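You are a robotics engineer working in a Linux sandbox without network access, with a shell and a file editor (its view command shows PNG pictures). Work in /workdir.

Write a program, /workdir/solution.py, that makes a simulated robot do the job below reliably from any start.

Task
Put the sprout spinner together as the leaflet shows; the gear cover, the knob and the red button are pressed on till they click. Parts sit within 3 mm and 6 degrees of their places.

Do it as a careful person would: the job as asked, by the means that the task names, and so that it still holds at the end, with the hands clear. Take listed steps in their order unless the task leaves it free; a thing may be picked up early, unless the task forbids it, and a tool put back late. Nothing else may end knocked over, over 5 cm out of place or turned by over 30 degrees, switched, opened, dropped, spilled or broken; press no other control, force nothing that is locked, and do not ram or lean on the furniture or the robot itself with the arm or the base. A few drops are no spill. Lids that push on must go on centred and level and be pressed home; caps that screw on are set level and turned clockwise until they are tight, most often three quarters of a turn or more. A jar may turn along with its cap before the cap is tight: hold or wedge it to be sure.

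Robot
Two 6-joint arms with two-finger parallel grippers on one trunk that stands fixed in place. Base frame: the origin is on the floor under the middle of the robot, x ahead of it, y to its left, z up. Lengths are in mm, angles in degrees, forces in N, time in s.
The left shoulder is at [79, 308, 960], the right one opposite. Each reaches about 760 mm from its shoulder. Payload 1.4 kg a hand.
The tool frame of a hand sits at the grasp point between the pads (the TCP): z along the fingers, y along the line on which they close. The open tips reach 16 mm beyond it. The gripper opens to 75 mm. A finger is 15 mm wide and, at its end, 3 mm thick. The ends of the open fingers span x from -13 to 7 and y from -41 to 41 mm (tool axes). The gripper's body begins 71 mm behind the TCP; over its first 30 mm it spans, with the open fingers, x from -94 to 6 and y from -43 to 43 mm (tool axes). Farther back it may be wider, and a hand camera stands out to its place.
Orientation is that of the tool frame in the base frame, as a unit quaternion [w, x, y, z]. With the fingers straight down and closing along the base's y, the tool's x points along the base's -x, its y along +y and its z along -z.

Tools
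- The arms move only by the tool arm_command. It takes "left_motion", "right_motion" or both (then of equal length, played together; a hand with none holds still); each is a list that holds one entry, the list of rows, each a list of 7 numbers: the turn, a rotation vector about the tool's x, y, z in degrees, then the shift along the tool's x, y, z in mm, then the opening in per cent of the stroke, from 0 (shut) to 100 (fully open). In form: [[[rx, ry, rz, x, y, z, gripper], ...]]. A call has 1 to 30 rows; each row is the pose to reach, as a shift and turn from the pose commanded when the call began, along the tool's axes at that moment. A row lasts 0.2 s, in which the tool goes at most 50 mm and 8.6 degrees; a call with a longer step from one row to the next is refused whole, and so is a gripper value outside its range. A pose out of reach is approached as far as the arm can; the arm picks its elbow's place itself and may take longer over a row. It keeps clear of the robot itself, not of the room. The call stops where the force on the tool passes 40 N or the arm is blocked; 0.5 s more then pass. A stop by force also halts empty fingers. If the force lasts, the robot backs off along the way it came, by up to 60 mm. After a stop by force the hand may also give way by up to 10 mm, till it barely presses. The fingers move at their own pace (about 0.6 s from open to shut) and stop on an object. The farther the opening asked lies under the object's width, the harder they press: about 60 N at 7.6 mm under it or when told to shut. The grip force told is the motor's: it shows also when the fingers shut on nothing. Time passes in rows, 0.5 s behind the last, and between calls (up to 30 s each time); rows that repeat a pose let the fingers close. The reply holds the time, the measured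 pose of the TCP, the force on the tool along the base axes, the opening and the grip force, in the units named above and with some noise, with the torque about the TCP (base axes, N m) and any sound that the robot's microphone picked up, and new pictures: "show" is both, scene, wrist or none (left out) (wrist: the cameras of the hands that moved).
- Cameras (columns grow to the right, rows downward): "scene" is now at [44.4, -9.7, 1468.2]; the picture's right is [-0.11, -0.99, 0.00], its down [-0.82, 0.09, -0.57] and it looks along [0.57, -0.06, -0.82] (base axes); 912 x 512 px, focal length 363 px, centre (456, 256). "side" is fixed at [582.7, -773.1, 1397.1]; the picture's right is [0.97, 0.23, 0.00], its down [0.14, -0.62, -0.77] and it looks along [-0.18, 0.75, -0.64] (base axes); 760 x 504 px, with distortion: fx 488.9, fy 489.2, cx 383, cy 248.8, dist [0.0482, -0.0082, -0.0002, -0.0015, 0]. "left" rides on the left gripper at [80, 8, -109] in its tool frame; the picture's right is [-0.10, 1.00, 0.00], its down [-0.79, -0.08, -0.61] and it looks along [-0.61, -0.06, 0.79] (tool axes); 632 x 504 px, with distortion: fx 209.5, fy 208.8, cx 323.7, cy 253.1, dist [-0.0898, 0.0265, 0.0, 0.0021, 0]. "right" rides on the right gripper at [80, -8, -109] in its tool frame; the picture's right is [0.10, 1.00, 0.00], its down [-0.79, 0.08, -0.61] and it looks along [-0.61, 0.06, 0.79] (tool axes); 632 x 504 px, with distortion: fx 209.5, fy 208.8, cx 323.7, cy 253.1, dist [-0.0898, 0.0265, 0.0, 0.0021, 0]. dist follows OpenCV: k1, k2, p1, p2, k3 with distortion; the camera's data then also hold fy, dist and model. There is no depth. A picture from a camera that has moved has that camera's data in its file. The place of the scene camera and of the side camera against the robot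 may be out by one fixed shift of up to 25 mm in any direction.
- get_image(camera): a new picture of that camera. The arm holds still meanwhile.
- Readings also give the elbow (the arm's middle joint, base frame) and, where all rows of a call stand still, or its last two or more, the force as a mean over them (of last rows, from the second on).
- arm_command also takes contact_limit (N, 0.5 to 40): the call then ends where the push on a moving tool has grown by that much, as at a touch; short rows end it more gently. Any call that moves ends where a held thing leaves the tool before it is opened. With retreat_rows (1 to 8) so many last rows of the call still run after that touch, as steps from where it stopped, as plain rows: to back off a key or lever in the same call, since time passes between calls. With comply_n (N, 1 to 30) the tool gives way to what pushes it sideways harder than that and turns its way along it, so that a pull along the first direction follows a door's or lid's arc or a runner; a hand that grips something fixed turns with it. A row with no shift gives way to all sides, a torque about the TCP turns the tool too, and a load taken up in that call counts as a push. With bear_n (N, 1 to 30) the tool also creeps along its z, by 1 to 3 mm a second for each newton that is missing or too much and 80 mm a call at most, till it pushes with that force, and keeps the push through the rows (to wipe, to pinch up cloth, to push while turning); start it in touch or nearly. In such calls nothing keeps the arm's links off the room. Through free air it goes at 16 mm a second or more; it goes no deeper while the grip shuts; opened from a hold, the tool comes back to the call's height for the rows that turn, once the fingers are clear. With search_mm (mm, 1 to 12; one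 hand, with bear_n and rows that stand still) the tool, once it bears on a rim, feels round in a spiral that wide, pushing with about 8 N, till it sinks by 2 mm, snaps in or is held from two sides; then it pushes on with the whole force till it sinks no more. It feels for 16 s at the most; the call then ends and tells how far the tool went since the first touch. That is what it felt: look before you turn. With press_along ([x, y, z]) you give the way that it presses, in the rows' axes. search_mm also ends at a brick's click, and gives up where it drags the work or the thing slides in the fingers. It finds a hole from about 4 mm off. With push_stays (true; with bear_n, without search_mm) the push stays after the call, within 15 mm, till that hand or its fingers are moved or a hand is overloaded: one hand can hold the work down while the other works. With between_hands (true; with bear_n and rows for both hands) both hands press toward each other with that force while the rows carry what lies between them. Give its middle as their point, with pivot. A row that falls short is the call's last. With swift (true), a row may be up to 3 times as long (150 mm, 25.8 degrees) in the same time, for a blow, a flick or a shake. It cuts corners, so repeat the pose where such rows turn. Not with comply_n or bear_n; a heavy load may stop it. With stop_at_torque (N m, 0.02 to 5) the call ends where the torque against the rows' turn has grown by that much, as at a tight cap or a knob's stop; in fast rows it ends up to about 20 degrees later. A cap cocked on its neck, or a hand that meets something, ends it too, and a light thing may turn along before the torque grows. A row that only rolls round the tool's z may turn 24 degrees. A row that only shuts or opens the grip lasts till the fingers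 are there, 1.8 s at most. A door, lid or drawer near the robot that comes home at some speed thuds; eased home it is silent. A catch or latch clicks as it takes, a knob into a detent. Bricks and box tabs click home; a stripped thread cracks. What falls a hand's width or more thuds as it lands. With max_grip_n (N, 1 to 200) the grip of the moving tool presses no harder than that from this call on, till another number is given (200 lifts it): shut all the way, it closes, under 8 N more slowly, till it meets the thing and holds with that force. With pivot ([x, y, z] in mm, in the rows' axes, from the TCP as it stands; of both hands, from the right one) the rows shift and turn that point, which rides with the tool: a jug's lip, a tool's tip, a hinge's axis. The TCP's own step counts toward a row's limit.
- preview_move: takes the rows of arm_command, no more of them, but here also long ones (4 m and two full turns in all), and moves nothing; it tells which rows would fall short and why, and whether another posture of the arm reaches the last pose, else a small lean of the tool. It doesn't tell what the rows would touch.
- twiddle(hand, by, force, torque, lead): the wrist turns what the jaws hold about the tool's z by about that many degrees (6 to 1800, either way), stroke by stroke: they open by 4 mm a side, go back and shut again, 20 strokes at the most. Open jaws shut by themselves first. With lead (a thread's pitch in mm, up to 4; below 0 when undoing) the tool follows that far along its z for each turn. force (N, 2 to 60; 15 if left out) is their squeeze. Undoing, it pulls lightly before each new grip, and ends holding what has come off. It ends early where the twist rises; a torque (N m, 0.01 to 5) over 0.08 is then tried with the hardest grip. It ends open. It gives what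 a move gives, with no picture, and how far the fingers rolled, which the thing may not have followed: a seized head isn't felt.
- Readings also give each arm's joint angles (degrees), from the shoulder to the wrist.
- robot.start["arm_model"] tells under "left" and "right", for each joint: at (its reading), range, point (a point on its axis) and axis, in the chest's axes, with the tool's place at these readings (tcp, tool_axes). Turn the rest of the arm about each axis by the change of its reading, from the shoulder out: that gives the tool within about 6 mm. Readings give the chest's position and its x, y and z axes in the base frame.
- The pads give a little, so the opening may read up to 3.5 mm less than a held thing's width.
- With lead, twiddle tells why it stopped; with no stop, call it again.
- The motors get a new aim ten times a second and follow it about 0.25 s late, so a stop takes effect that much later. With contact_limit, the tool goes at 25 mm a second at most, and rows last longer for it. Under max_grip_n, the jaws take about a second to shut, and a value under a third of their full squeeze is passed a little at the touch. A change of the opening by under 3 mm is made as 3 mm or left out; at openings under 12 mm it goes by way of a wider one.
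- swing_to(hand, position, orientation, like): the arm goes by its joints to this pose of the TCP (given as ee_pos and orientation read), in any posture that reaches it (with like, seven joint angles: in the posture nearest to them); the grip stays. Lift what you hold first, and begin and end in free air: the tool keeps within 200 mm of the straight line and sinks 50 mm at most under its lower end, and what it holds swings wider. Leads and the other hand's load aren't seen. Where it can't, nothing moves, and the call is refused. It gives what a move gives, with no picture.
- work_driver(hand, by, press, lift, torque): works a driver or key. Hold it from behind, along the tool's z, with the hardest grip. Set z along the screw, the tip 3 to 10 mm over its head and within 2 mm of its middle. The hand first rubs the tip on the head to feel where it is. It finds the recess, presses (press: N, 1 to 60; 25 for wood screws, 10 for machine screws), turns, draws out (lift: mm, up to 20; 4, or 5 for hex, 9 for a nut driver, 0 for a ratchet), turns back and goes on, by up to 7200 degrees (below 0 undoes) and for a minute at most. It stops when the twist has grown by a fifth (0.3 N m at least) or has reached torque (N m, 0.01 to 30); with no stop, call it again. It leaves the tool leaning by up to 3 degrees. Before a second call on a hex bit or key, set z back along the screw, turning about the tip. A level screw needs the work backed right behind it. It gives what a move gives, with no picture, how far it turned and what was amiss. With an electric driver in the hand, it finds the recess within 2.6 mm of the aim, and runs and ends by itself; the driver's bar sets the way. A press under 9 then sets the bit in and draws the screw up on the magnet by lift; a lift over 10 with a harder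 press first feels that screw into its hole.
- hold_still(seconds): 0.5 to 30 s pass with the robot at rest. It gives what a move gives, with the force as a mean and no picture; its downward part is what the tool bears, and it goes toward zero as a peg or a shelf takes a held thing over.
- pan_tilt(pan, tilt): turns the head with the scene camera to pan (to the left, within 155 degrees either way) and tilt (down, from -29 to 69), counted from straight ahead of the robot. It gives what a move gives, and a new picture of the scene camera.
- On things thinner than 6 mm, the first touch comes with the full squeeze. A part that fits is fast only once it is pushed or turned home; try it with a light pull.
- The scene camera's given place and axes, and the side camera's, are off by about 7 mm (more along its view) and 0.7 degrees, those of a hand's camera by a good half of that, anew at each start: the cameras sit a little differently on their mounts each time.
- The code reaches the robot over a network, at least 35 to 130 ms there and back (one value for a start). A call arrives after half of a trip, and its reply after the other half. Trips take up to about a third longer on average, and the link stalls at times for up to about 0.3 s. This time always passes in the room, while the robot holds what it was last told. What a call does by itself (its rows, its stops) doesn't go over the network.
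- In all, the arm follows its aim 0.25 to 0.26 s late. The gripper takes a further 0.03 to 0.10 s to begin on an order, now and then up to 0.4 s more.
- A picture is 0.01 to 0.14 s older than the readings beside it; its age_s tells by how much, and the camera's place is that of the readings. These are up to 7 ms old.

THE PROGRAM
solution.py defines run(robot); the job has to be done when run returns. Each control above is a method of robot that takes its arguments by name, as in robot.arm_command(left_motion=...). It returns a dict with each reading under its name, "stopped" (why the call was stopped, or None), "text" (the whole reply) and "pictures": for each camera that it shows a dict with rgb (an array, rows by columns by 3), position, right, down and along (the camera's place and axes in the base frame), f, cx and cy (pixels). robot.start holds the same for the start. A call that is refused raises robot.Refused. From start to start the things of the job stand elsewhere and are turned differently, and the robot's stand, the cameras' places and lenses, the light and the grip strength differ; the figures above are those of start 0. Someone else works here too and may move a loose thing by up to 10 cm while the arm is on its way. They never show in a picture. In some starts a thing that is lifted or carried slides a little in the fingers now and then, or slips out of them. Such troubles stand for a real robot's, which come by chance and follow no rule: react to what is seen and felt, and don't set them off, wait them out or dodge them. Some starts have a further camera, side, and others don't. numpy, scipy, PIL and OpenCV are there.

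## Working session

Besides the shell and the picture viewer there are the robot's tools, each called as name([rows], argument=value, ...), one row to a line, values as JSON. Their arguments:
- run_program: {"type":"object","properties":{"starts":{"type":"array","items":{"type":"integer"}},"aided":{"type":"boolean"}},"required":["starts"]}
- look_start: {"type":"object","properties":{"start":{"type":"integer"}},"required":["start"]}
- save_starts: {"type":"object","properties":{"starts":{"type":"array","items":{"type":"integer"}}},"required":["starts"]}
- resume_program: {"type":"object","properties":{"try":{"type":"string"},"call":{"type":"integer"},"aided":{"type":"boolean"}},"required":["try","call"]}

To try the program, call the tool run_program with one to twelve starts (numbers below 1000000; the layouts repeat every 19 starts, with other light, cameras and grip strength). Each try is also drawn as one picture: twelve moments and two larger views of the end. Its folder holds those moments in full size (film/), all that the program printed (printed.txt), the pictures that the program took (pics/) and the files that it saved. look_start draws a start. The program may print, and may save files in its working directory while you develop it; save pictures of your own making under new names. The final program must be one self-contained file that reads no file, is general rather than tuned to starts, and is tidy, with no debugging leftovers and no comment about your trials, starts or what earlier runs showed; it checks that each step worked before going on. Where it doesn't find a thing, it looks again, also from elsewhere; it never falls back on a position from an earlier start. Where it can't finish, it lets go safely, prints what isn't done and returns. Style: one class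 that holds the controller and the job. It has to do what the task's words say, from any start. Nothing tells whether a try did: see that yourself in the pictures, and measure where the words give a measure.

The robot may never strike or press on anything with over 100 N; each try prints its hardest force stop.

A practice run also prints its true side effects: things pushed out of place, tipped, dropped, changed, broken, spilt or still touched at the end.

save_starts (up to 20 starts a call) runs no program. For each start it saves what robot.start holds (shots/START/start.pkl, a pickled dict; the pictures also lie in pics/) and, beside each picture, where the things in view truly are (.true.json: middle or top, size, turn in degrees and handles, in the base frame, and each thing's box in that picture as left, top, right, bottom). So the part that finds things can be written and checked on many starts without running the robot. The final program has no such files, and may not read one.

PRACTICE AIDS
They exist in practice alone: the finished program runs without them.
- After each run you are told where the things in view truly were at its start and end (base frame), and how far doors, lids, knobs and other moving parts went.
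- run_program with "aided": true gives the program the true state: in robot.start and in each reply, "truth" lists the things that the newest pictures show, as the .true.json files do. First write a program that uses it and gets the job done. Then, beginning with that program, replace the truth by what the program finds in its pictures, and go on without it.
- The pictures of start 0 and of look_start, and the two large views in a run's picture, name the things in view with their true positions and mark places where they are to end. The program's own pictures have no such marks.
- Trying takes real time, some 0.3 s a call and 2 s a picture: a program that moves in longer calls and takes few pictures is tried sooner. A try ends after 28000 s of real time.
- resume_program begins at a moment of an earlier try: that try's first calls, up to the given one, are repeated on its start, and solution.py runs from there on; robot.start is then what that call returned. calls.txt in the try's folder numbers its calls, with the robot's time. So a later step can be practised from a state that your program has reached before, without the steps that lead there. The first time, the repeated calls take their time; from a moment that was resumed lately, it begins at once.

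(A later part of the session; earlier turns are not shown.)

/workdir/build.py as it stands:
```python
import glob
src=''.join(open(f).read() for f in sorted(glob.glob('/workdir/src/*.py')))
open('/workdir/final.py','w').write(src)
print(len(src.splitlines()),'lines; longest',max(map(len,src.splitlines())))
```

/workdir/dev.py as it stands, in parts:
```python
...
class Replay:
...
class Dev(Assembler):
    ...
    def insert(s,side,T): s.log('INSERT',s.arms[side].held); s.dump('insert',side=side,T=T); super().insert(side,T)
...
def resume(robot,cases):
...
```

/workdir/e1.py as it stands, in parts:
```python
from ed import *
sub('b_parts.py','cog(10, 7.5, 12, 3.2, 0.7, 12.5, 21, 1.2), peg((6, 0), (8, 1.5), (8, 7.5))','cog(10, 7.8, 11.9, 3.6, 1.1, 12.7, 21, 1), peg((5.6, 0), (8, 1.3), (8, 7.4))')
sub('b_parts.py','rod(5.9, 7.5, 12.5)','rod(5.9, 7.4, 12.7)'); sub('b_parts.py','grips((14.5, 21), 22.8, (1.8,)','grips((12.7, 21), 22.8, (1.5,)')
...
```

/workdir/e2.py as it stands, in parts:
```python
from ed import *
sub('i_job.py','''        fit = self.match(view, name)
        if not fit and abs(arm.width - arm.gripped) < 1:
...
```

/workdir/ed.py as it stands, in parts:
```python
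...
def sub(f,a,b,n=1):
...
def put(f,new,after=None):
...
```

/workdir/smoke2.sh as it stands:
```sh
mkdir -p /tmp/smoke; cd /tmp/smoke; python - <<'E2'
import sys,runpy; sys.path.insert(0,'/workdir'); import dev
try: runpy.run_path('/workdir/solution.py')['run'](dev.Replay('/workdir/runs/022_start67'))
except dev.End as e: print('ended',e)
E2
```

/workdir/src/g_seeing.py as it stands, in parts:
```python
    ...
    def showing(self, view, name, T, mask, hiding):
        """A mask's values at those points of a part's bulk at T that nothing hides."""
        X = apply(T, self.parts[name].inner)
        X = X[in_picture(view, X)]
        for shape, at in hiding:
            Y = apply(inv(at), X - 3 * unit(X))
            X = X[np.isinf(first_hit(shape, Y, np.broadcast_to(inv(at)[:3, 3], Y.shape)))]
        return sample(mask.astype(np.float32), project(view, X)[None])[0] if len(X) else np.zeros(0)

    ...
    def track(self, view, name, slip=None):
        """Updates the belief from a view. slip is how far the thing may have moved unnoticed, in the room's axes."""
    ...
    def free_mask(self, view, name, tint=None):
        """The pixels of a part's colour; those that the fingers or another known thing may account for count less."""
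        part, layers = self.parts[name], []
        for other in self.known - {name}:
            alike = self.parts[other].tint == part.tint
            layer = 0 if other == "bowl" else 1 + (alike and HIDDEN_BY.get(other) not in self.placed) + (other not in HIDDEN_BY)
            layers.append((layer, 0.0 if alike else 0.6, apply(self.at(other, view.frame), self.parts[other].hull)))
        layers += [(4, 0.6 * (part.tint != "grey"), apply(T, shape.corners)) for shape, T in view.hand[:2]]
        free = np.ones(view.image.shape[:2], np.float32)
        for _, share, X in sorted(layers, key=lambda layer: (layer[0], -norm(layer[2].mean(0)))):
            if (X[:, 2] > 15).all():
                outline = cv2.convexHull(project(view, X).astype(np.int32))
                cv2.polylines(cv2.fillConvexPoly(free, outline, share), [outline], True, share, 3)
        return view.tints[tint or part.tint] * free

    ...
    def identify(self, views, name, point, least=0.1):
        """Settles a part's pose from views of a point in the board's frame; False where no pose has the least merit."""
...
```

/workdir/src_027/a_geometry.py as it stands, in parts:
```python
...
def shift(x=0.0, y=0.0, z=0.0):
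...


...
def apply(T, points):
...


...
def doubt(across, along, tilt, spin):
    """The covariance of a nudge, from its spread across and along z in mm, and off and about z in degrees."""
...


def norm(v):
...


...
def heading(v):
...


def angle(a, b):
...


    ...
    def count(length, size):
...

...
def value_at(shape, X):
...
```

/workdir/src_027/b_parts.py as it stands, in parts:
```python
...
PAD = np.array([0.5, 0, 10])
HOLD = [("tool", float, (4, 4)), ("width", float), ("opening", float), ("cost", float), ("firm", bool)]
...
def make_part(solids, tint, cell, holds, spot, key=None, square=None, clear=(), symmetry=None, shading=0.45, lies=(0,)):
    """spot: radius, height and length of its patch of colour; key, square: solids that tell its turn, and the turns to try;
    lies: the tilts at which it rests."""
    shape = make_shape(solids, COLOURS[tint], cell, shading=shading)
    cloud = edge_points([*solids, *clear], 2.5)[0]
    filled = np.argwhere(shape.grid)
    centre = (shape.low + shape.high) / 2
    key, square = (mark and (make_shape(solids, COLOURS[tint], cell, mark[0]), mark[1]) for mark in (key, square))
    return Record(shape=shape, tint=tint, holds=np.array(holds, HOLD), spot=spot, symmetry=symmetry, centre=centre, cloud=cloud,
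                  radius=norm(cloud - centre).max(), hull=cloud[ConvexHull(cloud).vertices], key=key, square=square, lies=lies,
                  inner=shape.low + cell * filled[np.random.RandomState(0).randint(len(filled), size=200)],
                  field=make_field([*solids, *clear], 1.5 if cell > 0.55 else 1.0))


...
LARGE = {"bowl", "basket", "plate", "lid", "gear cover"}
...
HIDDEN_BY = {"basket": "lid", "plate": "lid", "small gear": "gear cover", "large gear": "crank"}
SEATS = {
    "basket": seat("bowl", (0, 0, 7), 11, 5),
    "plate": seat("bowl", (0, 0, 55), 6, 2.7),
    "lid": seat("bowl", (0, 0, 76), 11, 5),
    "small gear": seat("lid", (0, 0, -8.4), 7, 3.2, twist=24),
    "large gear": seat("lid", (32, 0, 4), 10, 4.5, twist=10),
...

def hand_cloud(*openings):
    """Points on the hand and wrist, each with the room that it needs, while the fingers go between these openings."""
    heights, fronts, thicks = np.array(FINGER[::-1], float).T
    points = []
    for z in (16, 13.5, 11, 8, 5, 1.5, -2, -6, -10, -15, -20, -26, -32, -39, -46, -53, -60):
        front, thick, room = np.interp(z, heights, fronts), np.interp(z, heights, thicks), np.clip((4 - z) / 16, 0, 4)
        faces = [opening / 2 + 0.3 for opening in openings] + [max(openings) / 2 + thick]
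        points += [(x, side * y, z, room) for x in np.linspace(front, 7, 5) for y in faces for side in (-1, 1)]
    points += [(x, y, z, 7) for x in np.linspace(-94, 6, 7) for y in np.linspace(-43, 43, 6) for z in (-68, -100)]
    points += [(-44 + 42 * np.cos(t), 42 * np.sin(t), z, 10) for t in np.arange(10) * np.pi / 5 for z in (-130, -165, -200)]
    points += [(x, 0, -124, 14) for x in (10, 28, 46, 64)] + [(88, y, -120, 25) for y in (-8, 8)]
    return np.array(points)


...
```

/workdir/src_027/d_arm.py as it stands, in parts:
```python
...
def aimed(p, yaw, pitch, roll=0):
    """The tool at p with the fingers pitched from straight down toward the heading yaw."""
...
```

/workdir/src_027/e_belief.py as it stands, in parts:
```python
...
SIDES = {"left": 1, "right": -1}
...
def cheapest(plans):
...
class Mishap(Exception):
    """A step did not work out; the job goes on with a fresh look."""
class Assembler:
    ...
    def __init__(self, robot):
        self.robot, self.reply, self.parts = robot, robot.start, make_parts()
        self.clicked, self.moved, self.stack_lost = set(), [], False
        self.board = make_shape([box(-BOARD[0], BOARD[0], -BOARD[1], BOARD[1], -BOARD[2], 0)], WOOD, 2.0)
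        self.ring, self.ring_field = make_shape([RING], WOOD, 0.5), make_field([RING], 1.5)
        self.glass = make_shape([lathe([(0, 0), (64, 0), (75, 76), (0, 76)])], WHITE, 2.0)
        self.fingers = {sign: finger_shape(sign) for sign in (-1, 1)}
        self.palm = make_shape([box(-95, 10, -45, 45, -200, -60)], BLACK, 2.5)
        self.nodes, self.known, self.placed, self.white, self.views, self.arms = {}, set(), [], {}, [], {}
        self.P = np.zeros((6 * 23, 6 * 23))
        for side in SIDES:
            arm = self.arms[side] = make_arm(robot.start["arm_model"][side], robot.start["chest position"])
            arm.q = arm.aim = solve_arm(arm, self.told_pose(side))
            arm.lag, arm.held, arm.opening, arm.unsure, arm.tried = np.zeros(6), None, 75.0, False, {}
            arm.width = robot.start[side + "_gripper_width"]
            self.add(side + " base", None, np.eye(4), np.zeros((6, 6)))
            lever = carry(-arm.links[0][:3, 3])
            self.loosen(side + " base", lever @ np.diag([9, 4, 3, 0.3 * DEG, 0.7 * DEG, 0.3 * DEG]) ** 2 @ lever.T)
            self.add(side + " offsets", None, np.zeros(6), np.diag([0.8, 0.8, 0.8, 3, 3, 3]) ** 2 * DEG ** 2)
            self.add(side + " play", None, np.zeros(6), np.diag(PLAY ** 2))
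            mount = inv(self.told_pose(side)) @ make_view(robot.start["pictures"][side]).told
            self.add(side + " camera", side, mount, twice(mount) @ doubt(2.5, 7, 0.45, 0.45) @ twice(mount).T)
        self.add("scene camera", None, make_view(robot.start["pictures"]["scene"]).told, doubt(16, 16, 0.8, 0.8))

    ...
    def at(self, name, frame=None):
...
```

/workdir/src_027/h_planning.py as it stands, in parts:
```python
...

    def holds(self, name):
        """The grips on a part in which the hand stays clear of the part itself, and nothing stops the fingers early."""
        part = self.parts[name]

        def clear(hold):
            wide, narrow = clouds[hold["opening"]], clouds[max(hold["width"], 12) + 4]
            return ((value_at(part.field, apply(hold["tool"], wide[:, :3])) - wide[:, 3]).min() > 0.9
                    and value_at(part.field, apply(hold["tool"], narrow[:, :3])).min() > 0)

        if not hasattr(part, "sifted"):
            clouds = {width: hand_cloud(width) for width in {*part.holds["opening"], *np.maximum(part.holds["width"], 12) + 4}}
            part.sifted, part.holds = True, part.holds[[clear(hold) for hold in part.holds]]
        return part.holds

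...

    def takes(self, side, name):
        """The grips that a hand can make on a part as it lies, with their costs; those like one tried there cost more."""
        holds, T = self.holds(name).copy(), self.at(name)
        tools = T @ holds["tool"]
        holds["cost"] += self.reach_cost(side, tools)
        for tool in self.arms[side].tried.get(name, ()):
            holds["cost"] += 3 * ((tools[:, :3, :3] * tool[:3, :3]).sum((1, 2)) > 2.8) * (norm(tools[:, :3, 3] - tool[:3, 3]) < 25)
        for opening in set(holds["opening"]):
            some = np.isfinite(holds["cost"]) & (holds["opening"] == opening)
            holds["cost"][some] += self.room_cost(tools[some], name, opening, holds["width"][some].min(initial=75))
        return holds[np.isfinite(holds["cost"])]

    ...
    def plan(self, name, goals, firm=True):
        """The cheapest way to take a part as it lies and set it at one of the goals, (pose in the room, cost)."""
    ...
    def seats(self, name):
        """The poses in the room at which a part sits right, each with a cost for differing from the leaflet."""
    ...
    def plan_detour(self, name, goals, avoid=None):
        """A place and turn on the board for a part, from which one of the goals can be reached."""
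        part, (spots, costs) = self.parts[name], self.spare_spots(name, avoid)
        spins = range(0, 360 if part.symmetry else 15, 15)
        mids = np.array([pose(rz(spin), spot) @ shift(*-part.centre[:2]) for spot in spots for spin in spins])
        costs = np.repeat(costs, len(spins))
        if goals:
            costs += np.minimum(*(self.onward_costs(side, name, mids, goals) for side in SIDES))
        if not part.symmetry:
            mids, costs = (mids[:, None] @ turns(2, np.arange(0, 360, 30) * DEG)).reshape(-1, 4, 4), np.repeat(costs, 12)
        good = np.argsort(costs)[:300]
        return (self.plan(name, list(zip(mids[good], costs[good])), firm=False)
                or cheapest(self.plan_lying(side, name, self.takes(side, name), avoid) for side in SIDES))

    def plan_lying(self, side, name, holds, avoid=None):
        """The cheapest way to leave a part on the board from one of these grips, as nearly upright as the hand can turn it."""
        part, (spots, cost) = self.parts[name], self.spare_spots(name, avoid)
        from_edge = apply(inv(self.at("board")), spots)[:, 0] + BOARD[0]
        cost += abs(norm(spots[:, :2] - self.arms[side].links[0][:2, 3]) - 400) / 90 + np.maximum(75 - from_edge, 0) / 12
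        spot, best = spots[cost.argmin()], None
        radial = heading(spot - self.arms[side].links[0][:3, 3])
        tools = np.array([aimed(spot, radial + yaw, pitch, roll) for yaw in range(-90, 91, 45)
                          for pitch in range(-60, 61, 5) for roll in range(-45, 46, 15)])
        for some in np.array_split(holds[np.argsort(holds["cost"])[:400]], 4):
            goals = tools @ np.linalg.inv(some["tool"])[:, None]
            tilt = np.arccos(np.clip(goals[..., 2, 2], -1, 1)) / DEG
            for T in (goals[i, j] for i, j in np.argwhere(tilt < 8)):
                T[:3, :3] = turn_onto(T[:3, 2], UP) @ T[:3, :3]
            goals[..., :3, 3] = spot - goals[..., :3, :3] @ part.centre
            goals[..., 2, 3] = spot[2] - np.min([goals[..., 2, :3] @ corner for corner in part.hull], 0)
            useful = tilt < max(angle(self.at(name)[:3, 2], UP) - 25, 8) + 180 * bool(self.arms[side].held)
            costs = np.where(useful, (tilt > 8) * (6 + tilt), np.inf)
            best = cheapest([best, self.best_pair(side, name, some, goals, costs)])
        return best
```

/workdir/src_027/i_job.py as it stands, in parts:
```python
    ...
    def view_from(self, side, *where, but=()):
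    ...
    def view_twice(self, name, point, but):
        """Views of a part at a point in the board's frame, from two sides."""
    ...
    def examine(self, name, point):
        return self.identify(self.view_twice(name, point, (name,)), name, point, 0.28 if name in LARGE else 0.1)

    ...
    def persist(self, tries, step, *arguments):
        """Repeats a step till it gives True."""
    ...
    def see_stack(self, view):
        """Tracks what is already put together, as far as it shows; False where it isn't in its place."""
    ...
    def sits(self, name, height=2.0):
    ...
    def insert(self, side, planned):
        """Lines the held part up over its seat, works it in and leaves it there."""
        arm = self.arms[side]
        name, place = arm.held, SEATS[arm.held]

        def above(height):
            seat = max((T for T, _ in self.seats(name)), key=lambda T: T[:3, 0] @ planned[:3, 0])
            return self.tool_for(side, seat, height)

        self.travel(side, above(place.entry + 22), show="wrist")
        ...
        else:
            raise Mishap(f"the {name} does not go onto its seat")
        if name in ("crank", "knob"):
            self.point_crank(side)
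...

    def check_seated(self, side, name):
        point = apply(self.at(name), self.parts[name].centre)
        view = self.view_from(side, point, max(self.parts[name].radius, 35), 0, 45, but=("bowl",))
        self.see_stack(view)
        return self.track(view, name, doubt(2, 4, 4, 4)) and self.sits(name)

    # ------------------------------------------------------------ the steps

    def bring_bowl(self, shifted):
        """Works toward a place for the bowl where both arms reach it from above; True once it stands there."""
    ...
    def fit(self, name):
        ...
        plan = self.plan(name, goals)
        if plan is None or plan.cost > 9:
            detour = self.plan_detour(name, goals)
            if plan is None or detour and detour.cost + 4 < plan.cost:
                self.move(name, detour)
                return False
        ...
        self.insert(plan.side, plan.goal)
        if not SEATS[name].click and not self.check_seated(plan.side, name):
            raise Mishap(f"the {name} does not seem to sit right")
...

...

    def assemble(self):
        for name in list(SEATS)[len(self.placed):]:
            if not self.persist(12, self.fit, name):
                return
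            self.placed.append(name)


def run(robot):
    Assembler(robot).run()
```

```bash
cd /workdir; python - <<'E'
from ed import *
sub('g_seeing.py','''layer = 0 if other == "bowl" else 1 + (alike and HIDDEN_BY.get(other) not in self.placed) + (other not in HIDDEN_BY)''','''layer = 0 if other == "bowl" else 1 if HIDDEN_BY.get(other) in self.placed else 2 + alike''')
sub('i_job.py','''        return self.identify(self.view_twice(name, point, (name,)), name, point, 0.28 if name in LARGE else 0.1)''','''        least = 0.1 if name in ("small gear", "large gear", "crank") else 0.28
        return self.identify(self.view_twice(name, point, (name,)), name, point, least)''')
# makeshift grips
sub('b_parts.py','randint(len(filled), size=200)]','randint(len(filled), size=2500)]')
sub('g_seeing.py','X = apply(T, self.parts[name].inner)','X = apply(T, self.parts[name].inner[:200])')
put('h_planning.py','''
    def holds(self, name):
        part = self.parts[name]
        if not hasattr(part, "sifted"):
            part.sifted, part.holds = True, sift(part, part.holds)
        return part.holds
''')
put('b_parts.py','''
def sift(part, holds):
    """Those grips on a part in which the hand stays clear of the part itself, and nothing stops the fingers early."""
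    clouds = {width: hand_cloud(width) for width in {*holds["opening"], *np.maximum(holds["width"], 12) + 4}}

    def clear(hold):
        wide, narrow = clouds[hold["opening"]], clouds[max(hold["width"], 12) + 4]
        return ((value_at(part.field, apply(hold["tool"], wide[:, :3])) - wide[:, 3]).min() > 0.9
                and value_at(part.field, apply(hold["tool"], narrow[:, :3])).min() > 0)

    return holds[np.array([clear(hold) for hold in holds], bool)]
''',after='hand_cloud')
put('b_parts.py','''
def pinches(part, tools):
    """Makeshift grips with the tool turned in these ways, wherever two opposite faces of the part fit between the pads."""
    found = []
    for tool in tools:
        X = apply(inv(tool), part.inner)
        for x, depth in product(np.arange(X[:, 0].min() + 4, X[:, 0].max(), 6), (4, 7, 10, 14)):
            strip = X[abs(X[:, 0] - x) < 6]
            tip = strip[:, 2].min() + depth
            held = strip[strip[:, 2] < tip]
            low, high = held[:, 1].min(), held[:, 1].max()
            touches = np.array([held[abs(held[:, 1] - y) < 0.8].mean(0) for y in (low, high)])[:, ::2]
            skew, lever = norm(touches[1] - touches[0]) / (high - low + 1), norm(touches.mean(0) - X.mean(0)[::2])
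            if skew < 0.25 and 4 < high - low < 62 and (touches[:, 1] < tip - 1.5).all() and (abs(touches[:, 0] - x) < 4).all():
                found.append((tool @ shift(x - PAD[0], (low + high) / 2, tip - 16), round(high - low), round(high - low) + 10,
                              4 + 10 * skew + lever / 8 + 8 / (tip - touches[:, 1].max()), False))
    return sift(part, np.array(found, HOLD))
''',after='sift')
sub('h_planning.py','''    def takes(self, side, name):
        """The grips that a hand can make on a part as it lies, with their costs; those like one tried there cost more."""
        holds, T = self.holds(name).copy(), self.at(name)
''','''    def takes(self, side, name, makeshift=False):
        """The grips that a hand can make on a part as it lies, with their costs; those like one tried there cost more."""
        holds, T = self.holds(name).copy(), self.at(name)
        if makeshift:
            radial = heading(T[:3, 3] - self.arms[side].links[0][:3, 3])
            ways = product(radial + np.arange(-90, 91, 15), range(-15, 46, 15), (-20, 0, 20))
            holds = np.concatenate([holds, pinches(self.parts[name], [inv(T) @ aimed(T[:3, 3], *way) for way in ways])])
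''')
sub('h_planning.py','''                or cheapest(self.plan_lying(side, name, self.takes(side, name), avoid) for side in SIDES))
''','''                or cheapest(self.plan_lying(side, name, self.takes(side, name), avoid, 25) for side in SIDES)
                or cheapest(self.plan_lying(side, name, self.takes(side, name, makeshift=True), avoid) for side in SIDES))
''')
sub('h_planning.py','''    def plan_lying(self, side, name, holds, avoid=None):
        """The cheapest way to leave a part on the board from one of these grips, as nearly upright as the hand can turn it."""''','''    def plan_lying(self, side, name, holds, avoid=None, gain=-180):
        """The cheapest way to leave a part on the board from one of these grips, more upright by at least gain degrees."""''')
sub('h_planning.py','''            useful = tilt < max(angle(self.at(name)[:3, 2], UP) - 25, 8) + 180 * bool(self.arms[side].held)
''','''            useful = tilt < max(angle(self.at(name)[:3, 2], UP) - gain, 8)
''')
sub('i_job.py','''        if plan is None or plan.cost > 9:
            detour = self.plan_detour(name, goals)
            if plan is None or detour and detour.cost + 4 < plan.cost:
''','''        askew = plan is None or angle((plan.goal @ plan.hold["tool"])[:3, 2], -UP) > 62
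        if askew or plan.cost > 9:
            detour = self.plan_detour(name, goals)
            if plan is None or detour and (askew or detour.cost + 4 < plan.cost):
''')
sub('i_job.py','''        else:
            raise Mishap(f"the {name} does not go onto its seat")''','''        else:
            self.jammed = side
            raise Mishap(f"the {name} does not go onto its seat")''')
put('i_job.py','''
    def assemble(self):
        """Fits part after part; where one won't go on and the one before has come off, that one comes first again."""
        tried = []
        while len(self.placed) < len(SEATS):
            name, self.jammed = list(SEATS)[len(self.placed)], None
            tried.append(name)
            if tried.count(name) > 12:
                return
            if self.persist(1, self.fit, name):
                self.placed.append(name)
            elif self.jammed and self.placed and not self.persist(2, self.check_seated, self.jammed, self.placed[-1]):
                self.placed.pop()
''')
put('i_job.py','''
    def check_seated(self, side, name):
        if name in self.clicked:
            return True
        point = apply(self.at(name), self.parts[name].centre)
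        view = self.view_from(side, point, max(self.parts[name].radius, 35), 0, 45, but=("bowl",))
        self.see_stack(view)
        return self.track(view, name, doubt(2, 4, 4, 4)) and self.sits(name)
''')
sub('i_job.py','if not SEATS[name].click and not self.check_seated(plan.side, name):','if not self.check_seated(plan.side, name):')
sub('e_belief.py','self.clicked, self.moved, self.stack_lost = set(), [], False','self.clicked, self.moved, self.stack_lost, self.jammed = set(), [], False, None')
E
cat >> t62.py <<'E'
    t=time.time(); p=A.plan_detour(name,A.seats(name)); print('   detour %.1fs'%(time.time()-t),p and (p.side,round(p.cost,1),p.hold['width'],round(p.hold['cost'],1),'pitch %.0f/%.0f'%(angle((A.at(name)@p.hold['tool'])[:3,2],-UP),angle((p.goal@p.hold['tool'])[:3,2],-UP)),'pad at',apply(p.hold['tool'],PAD).round(1),'y',p.hold['tool'][:3,1].round(2),ps(p.goal)),[len(A.takes(x,name,True)) for x in SIDES])
E
python t62.py | grep -v reach; grep -n "inner" src/*.py
```

```text
4 crank (478.4 -52.5 845.3 y148.6 t31.1) bowl (484.1 10.3 759.9 y-27.4 t0.2) min dist -0.5
   detour 5.3s ('left', np.float64(9.8), np.float64(7.0), np.float64(9.5), 'pitch 20/26', 'pad at', array([44.3, -0.5, 23.1]), 'y', array([ 0.88, -0.46, -0.04]), '(500.9 150.8 758.9 y56.4 t0.0)') [68, 14]
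10 knob (554.0 -73.7 770.4 y-78.0 t93.0) bowl (474.9 16.8 758.7 y-29.8 t0.2) min dist 0.1
   detour 3.0s ('right', np.float64(28.6), np.float64(23.0), np.float64(10.2), 'pitch 48/42', 'pad at', array([ 3.6,  0.6, 18. ]), 'y', array([-0.12,  0.99,  0.06]), '(495.0 -246.0 759.3 y-100.6 t10.1)') [0, 22]
11 crank (482.4 -54.4 838.3 y65.8 t127.8) bowl (484.6 -3.1 759.9 y-30.1 t0.2) min dist -0.8
   detour 5.9s ('left', np.float64(63.7), np.float64(19.0), np.float64(12.2), 'pitch 36/52', 'pad at', array([45.7, -0.4,  8. ]), 'y', array([ 0.18,  0.94, -0.28]), '(481.6 190.0 766.7 y110.9 t42.1)') [42, 72]
8 small gear (490.4 -2.0 823.1 y-134.6 t7.0) bowl (487.2 -1.9 756.8 y-45.2 t0.2) min dist -0.8
   detour 5.3s ('right', np.float64(10.5), np.float64(23.0), np.float64(10.1), 'pitch 30/28', 'pad at', array([ 1.6,  0.3, 22.5]), 'y', array([ 0.07, -0.99,  0.11]), '(514.9 -185.6 756.0 y151.5 t0.0)') [3, 3]
src/a_geometry.py:1:"""Puts the sprout spinner together in the order of its leaflet."""
src/b_parts.py:39:                  inner=shape.low + cell * filled[np.random.RandomState(0).randint(len(filled), size=2500)],
src/b_parts.py:165:        X = apply(inv(tool), part.inner)
src/e_belief.py:21:    """Keeps track of arms, cameras and parts in one Kalman filter, and builds the spinner with it."""
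src/g_seeing.py:54:        X = apply(T, self.parts[name].inner[:200])
src/h_planning.py:135:        """Whether a part would be hard to take once the spinner stands at this pose of its bowl."""
```

```bash
cd /workdir; python - <<'E'
from ed import *
sub('b_parts.py','product(np.arange(X[:, 0].min() + 4, X[:, 0].max(), 6), (4, 7, 10, 14))','product(np.unique(np.round(X[:, 0] / 5) * 5), (4, 7, 10, 14))')
E
python t62.py | grep detour | cut -c1-150; for s in 4 6 10 15; do grep "FIT" runs/027_start$s/log.txt | tail -14 | tr '\n' ';'; echo; done
cat > solution.py <<'E'
import sys; sys.path.insert(0,'/workdir')
import dev
def f(A,sn):
    A.assemble(); A.persist(3,A.withdraw)
def run(robot): dev.resume(robot,{('027_start4',360):f,('027_start6',399):f,('027_start10',462):f,('027_start15',511):f})
E
```

```text
   detour 6.8s ('left', np.float64(8.8), np.float64(8.0), np.float64(8.8), 'pitch 25/12', 'pad at', array([45.2,  2.4, 18.5]), 'y', array([ 0.92, -0.3
   detour 3.5s ('right', np.float64(29.0), np.float64(23.0), np.float64(10.1), 'pitch 48/42', 'pad at', array([ 4. ,  0.6, 17.5]), 'y', array([-0.12, 
   detour 6.5s ('left', np.float64(54.5), np.float64(19.0), np.float64(13.0), 'pitch 48/50', 'pad at', array([46.1, -0.8,  6.9]), 'y', array([ 0.18,  
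   detour 6.1s ('right', np.float64(10.5), np.float64(23.0), np.float64(10.1), 'pitch 30/28', 'pad at', array([ 0.4,  0.3, 22.8]), 'y', array([ 0.07, 
 98 FIT basket;133 FIT plate;164 FIT lid;207 FIT small gear;231 FIT small gear;234 FIT large gear;267 FIT gear cover;287 FIT gear cover;339 FIT crank;360 FIT crank;368 FIT crank;371 FIT crank;
 68 FIT basket;101 FIT plate;137 FIT lid;179 FIT small gear;199 FIT small gear;239 FIT large gear;262 FIT large gear;300 FIT gear cover;334 FIT crank;381 FIT knob;399 FIT knob;407 FIT knob;410 FIT knob;
129 FIT lid;179 FIT small gear;198 FIT small gear;233 FIT large gear;277 FIT gear cover;301 FIT gear cover;319 FIT gear cover;342 FIT gear cover;379 FIT crank;401 FIT crank;444 FIT knob;462 FIT knob;472 FIT knob;475 FIT knob;
294 FIT gear cover;327 FIT crank;376 FIT knob;393 FIT knob;419 FIT knob;515 FIT knob;601 FIT knob;690 FIT knob;777 FIT knob;856 FIT knob;946 FIT knob;1026 FIT knob;1103 FIT knob;1194 FIT knob;
```

```bash
cd /workdir; sed -i "s/('027_start15',511)/('027_start15',515)/" solution.py; sed -n '358,362p' runs/027_start4/calls.txt | cut -c1-120; python build.py; python unused.py
```

```text
358 975.3 s get_image
359 977.0 s arm_command
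360 979.2 s arm_command
361 980.2 s swing_to
362 982.9 s arm_command
2143 lines; longest 132
unused: ['__init__']
[]
[]
```

resume_program(try="027_start4", call=360, aided=true)

```text
start 4: the program ran to its end; ended at 1351 s after 139 calls; force stops 0; side effects: none; picture: runs/028_start4/film.png
truly, at the start (base frame, mm): spinner bowl middle [598.0, -35.0, 799.0], turned -24.0 degrees; spinner basket middle [651.0, 200.0, 783.0], turned -82.0 degrees; drive plate middle [562.0, 367.0, 765.0], turned 3.0 degrees; spinner lid middle [629.0, -265.0, 763.0], turned -90.0 degrees; small gear middle [449.0, 38.0, 766.0], turned 133.0 degrees; large gear middle [454.0, -276.0, 771.0], turned -62.0 degrees; spinner crank middle [444.0, -429.0, 767.0], turned 175.0 degrees; gear cover middle [497.0, 137.0, 763.0], turned -164.0 degrees; crank knob middle [555.0, -396.0, 769.0], turned 20.0 degrees; brake button middle [498.0, 261.0, 763.0], turned 8.0 degrees; door lever middle [289.0, 622.0, 1021.0], turned to -0.0 degrees (shut 0.0, open 40.0); door middle [0.0, 622.0, 999.0], turned to 0.0 degrees (shut 0.0, open 100.0); spinner board middle [574.0, -30.0, 755.0], turned -90.0 degrees
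truly, at the end (base frame, mm): spinner bowl middle [497.0, 15.0, 799.0], turned -27.0 degrees; spinner basket middle [497.0, 15.0, 790.0], turned -170.0 degrees; drive plate middle [497.0, 15.0, 820.0], turned -119.0 degrees; spinner lid middle [497.0, 15.0, 839.0], turned -27.0 degrees; small gear middle [497.0, 15.0, 833.0], turned 149.0 degrees; large gear middle [525.0, 0.0, 851.0], turned -27.0 degrees; spinner crank middle [506.0, 9.0, 866.0], turned 153.0 degrees; gear cover middle [516.0, 5.0, 844.0], turned -27.0 degrees; crank knob middle [484.0, 20.0, 876.0], turned 69.0 degrees; brake button middle [455.0, 36.0, 844.0], turned 56.0 degrees; door lever middle [289.0, 622.0, 1021.0], turned to -0.0 degrees (shut 0.0, open 40.0)
truly, parts that move: door lever turns from 0 (shut) to 40 (open) degrees: -0 at the start, -0 to -0 on the way, -0 at the end; door turns from 0 (shut) to 100 (open) degrees: 0 at the start, 0 to 0 on the way, 0 at the end
placed 9 calls 499
```

resume_program(try="027_start6", call=399, aided=true)

```text
start 6: the program ran to its end; ended at 1420 s after 146 calls; force stops 0; side effects: none; picture: runs/029_start6/film.png
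truly, at the start (base frame, mm): spinner bowl middle [574.0, -30.0, 799.0], turned -90.0 degrees; spinner basket middle [608.0, 153.0, 783.0], turned 95.0 degrees; drive plate middle [544.0, 394.0, 760.0], turned 56.0 degrees; spinner lid middle [579.0, -265.0, 763.0], turned -90.0 degrees; small gear middle [419.0, 98.0, 766.0], turned -156.0 degrees; large gear middle [439.0, -230.0, 771.0], turned -90.0 degrees; spinner crank middle [439.0, -321.0, 767.0], turned -90.0 degrees; gear cover middle [442.0, -75.0, 763.0], turned -6.0 degrees; crank knob middle [508.0, -417.0, 769.0], turned 138.0 degrees; brake button middle [654.0, 254.0, 763.0], turned 5.0 degrees; door lever middle [239.0, 622.0, 1021.0], turned to -0.0 degrees (shut 0.0, open 40.0); door middle [-50.0, 622.0, 999.0], turned to 0.0 degrees (shut 0.0, open 100.0); checked napkin middle [570.0, -542.0, 761.0], its own corners [[577.0, -497.0, 741.0], [467.0, -520.0, 742.0], [595.0, -550.0, 780.0], [659.0, -596.0, 741.0]], 27% lying open
truly, at the end (base frame, mm): spinner bowl middle [444.0, -11.0, 799.0], turned -32.0 degrees; spinner basket middle [444.0, -11.0, 790.0], turned 23.0 degrees; drive plate middle [444.0, -11.0, 820.0], turned -12.0 degrees; spinner lid middle [444.0, -11.0, 839.0], turned -32.0 degrees; small gear middle [444.0, -11.0, 834.0], turned -20.0 degrees; large gear middle [472.0, -28.0, 851.0], turned -34.0 degrees; spinner crank middle [454.0, -16.0, 866.0], turned 146.0 degrees; gear cover middle [463.0, -23.0, 844.0], turned -31.0 degrees; crank knob middle [433.0, -2.0, 876.0], turned 132.0 degrees; brake button middle [404.0, 14.0, 844.0], turned -38.0 degrees; door lever middle [239.0, 622.0, 1021.0], turned to -0.0 degrees (shut 0.0, open 40.0); checked napkin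 middle [570.0, -542.0, 761.0], its own corners [[577.0, -497.0, 741.0], [467.0, -520.0, 742.0], [595.0, -550.0, 780.0], [659.0, -596.0, 741.0]], 27% lying open
truly, parts that move: door lever turns from 0 (shut) to 40 (open) degrees: -0 at the start, -0 to -0 on the way, -0 at the end; door turns from 0 (shut) to 100 (open) degrees: 0 at the start, 0 to 0 on the way, 0 at the end
placed 9 calls 545
```

resume_program(try="027_start15", call=515, aided=true)

```text
start 15: the program ran to its end; ended at 1852 s after 215 calls; force stops 0; side effects: none; picture: runs/030_start15/film.png
truly, at the start (base frame, mm): spinner bowl middle [524.0, 20.0, 799.0], turned -90.0 degrees; spinner basket middle [544.0, 210.0, 783.0], turned -90.0 degrees; drive plate middle [470.0, 435.0, 762.0], turned 97.0 degrees; spinner lid middle [521.0, -273.0, 763.0], turned 99.0 degrees; small gear middle [352.0, 136.0, 766.0], turned -46.0 degrees; large gear middle [383.0, -439.0, 755.0], turned -94.0 degrees; spinner crank middle [389.0, -271.0, 767.0], turned -90.0 degrees; gear cover middle [379.0, 33.0, 763.0], turned -142.0 degrees; crank knob middle [365.0, -359.0, 769.0], turned 134.0 degrees; brake button middle [362.0, 330.0, 763.0], turned 55.0 degrees; door lever middle [189.0, 672.0, 1021.0], turned to -0.0 degrees (shut 0.0, open 40.0); spinner board middle [474.0, 20.0, 755.0], turned -90.0 degrees; door middle [-100.0, 672.0, 999.0], turned to 0.0 degrees (shut 0.0, open 100.0)
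truly, at the end (base frame, mm): spinner bowl middle [444.0, -4.0, 799.0], turned -59.0 degrees; spinner basket middle [444.0, -4.0, 790.0], turned 62.0 degrees; drive plate middle [444.0, -4.0, 820.0], turned -47.0 degrees; spinner lid middle [444.0, -4.0, 839.0], turned -59.0 degrees; small gear middle [444.0, -4.0, 833.0], turned 50.0 degrees; large gear middle [461.0, -32.0, 851.0], turned -59.0 degrees; spinner crank middle [450.0, -13.0, 866.0], turned 121.0 degrees; gear cover middle [456.0, -23.0, 844.0], turned -59.0 degrees; crank knob middle [438.0, 8.0, 876.0], turned -42.0 degrees; brake button middle [420.0, 36.0, 844.0], turned 66.0 degrees; door lever middle [189.0, 672.0, 1021.0], turned to -0.0 degrees (shut 0.0, open 40.0); checked napkin middle [526.0, -495.0, 758.0], its own corners [[516.0, -434.0, 741.0], [414.0, -462.0, 742.0], [537.0, -498.0, 771.0], [609.0, -546.0, 741.0]], 28% lying open
truly, parts that move: door lever turns from 0 (shut) to 40 (open) degrees: -0 at the start, -0 to -0 on the way, -0 at the end; door turns from 0 (shut) to 100 (open) degrees: 0 at the start, 0 to 0 on the way, 0 at the end
595 the knob does not go onto its seat
placed 9 calls 730
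```

```bash
cd /workdir; python build.py; python unused.py; cp final.py solution.py; cp final.py final_031.py; cp -r src src_031; (bash smoke2.sh > a.out 2>&1 & timeout 200 python tsim.py 18 17 > b.out 2>&1; wait); cat a.out; grep -c "!!" b.out; tail -3 b.out | cut -c1-160; grep -n -i -E "trial|start [0-9]|debug|open\(|pickle|truth|TODO|earlier" solution.py | cut -c1-140; grep -n "^class \|^import \|^from " solution.py
```

```text
2143 lines; longest 132
unused: ['__init__']
[]
[]
ended 16 get_image
0
18 bowl:l0>t0 @490 y-90 basket:l0 plate:l0 lid:r5 small g:l0 large g:r0 gear co:l1 crank:r2 knob:r20>t10 knob:r0 button:l0 15s
17 gear co:l0>t0 small g:r1>t0 bowl:l2>t0 @519 y-45 basket:l5 plate:l0 lid:r1 small g:r0 large g:r1 gear co:l1>t0 gear co:l1 crank:r59>t45 crank:r9>t0 crank:r1 
1419:        def trial(T, covariance):
1425:        merit, T = max((trial(*turned(T)) for T in self.guesses(views, name, point)), key=itemgetter(0), default=(0, None))
1428:                merit, T = max((merit, T), *(trial(*guess) for guess in self.lookalikes(name, T)), key=itemgetter(0))
2:from itertools import product
3:from operator import itemgetter
4:from types import SimpleNamespace as Record
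6:import cv2
7:import numpy as np
8:from scipy.ndimage import grey_erosion
9:from scipy.optimize import minimize
10:from scipy.spatial import ConvexHull
11:from scipy.spatial.transform import Rotation
12:from scipy.special import expit
851:class Mishap(Exception):
855:class Assembler:
```

```bash
cd /tmp/smoke; cat > s3.py <<'E'
import sys,runpy,traceback; sys.path.insert(0,'/workdir'); import dev
for f in ('/workdir/solution.py',):
    try: runpy.run_path(f)['run'](dev.Replay('/workdir/runs/022_start67'))
    except dev.End as e: print('ended',e,[x.name for x in traceback.extract_tb(e.__traceback__)])
E
python s3.py; sed -n '12,20p' /workdir/runs/022_start67/calls.txt
```

```text
ended 16 get_image ['<module>', 'run', 'run', 'persist', 'bring_bowl', 'move', 'take', 'approach', 'shoot', 'f']
12 61.6 s arm_command
13 70.9 s arm_command
14 75.6 s arm_command
15 79.2 s arm_command
16 87.1 s arm_command
17 89.6 s arm_command
18 92.0 s arm_command
19 92.0 s get_image
20 94.3 s arm_command
```

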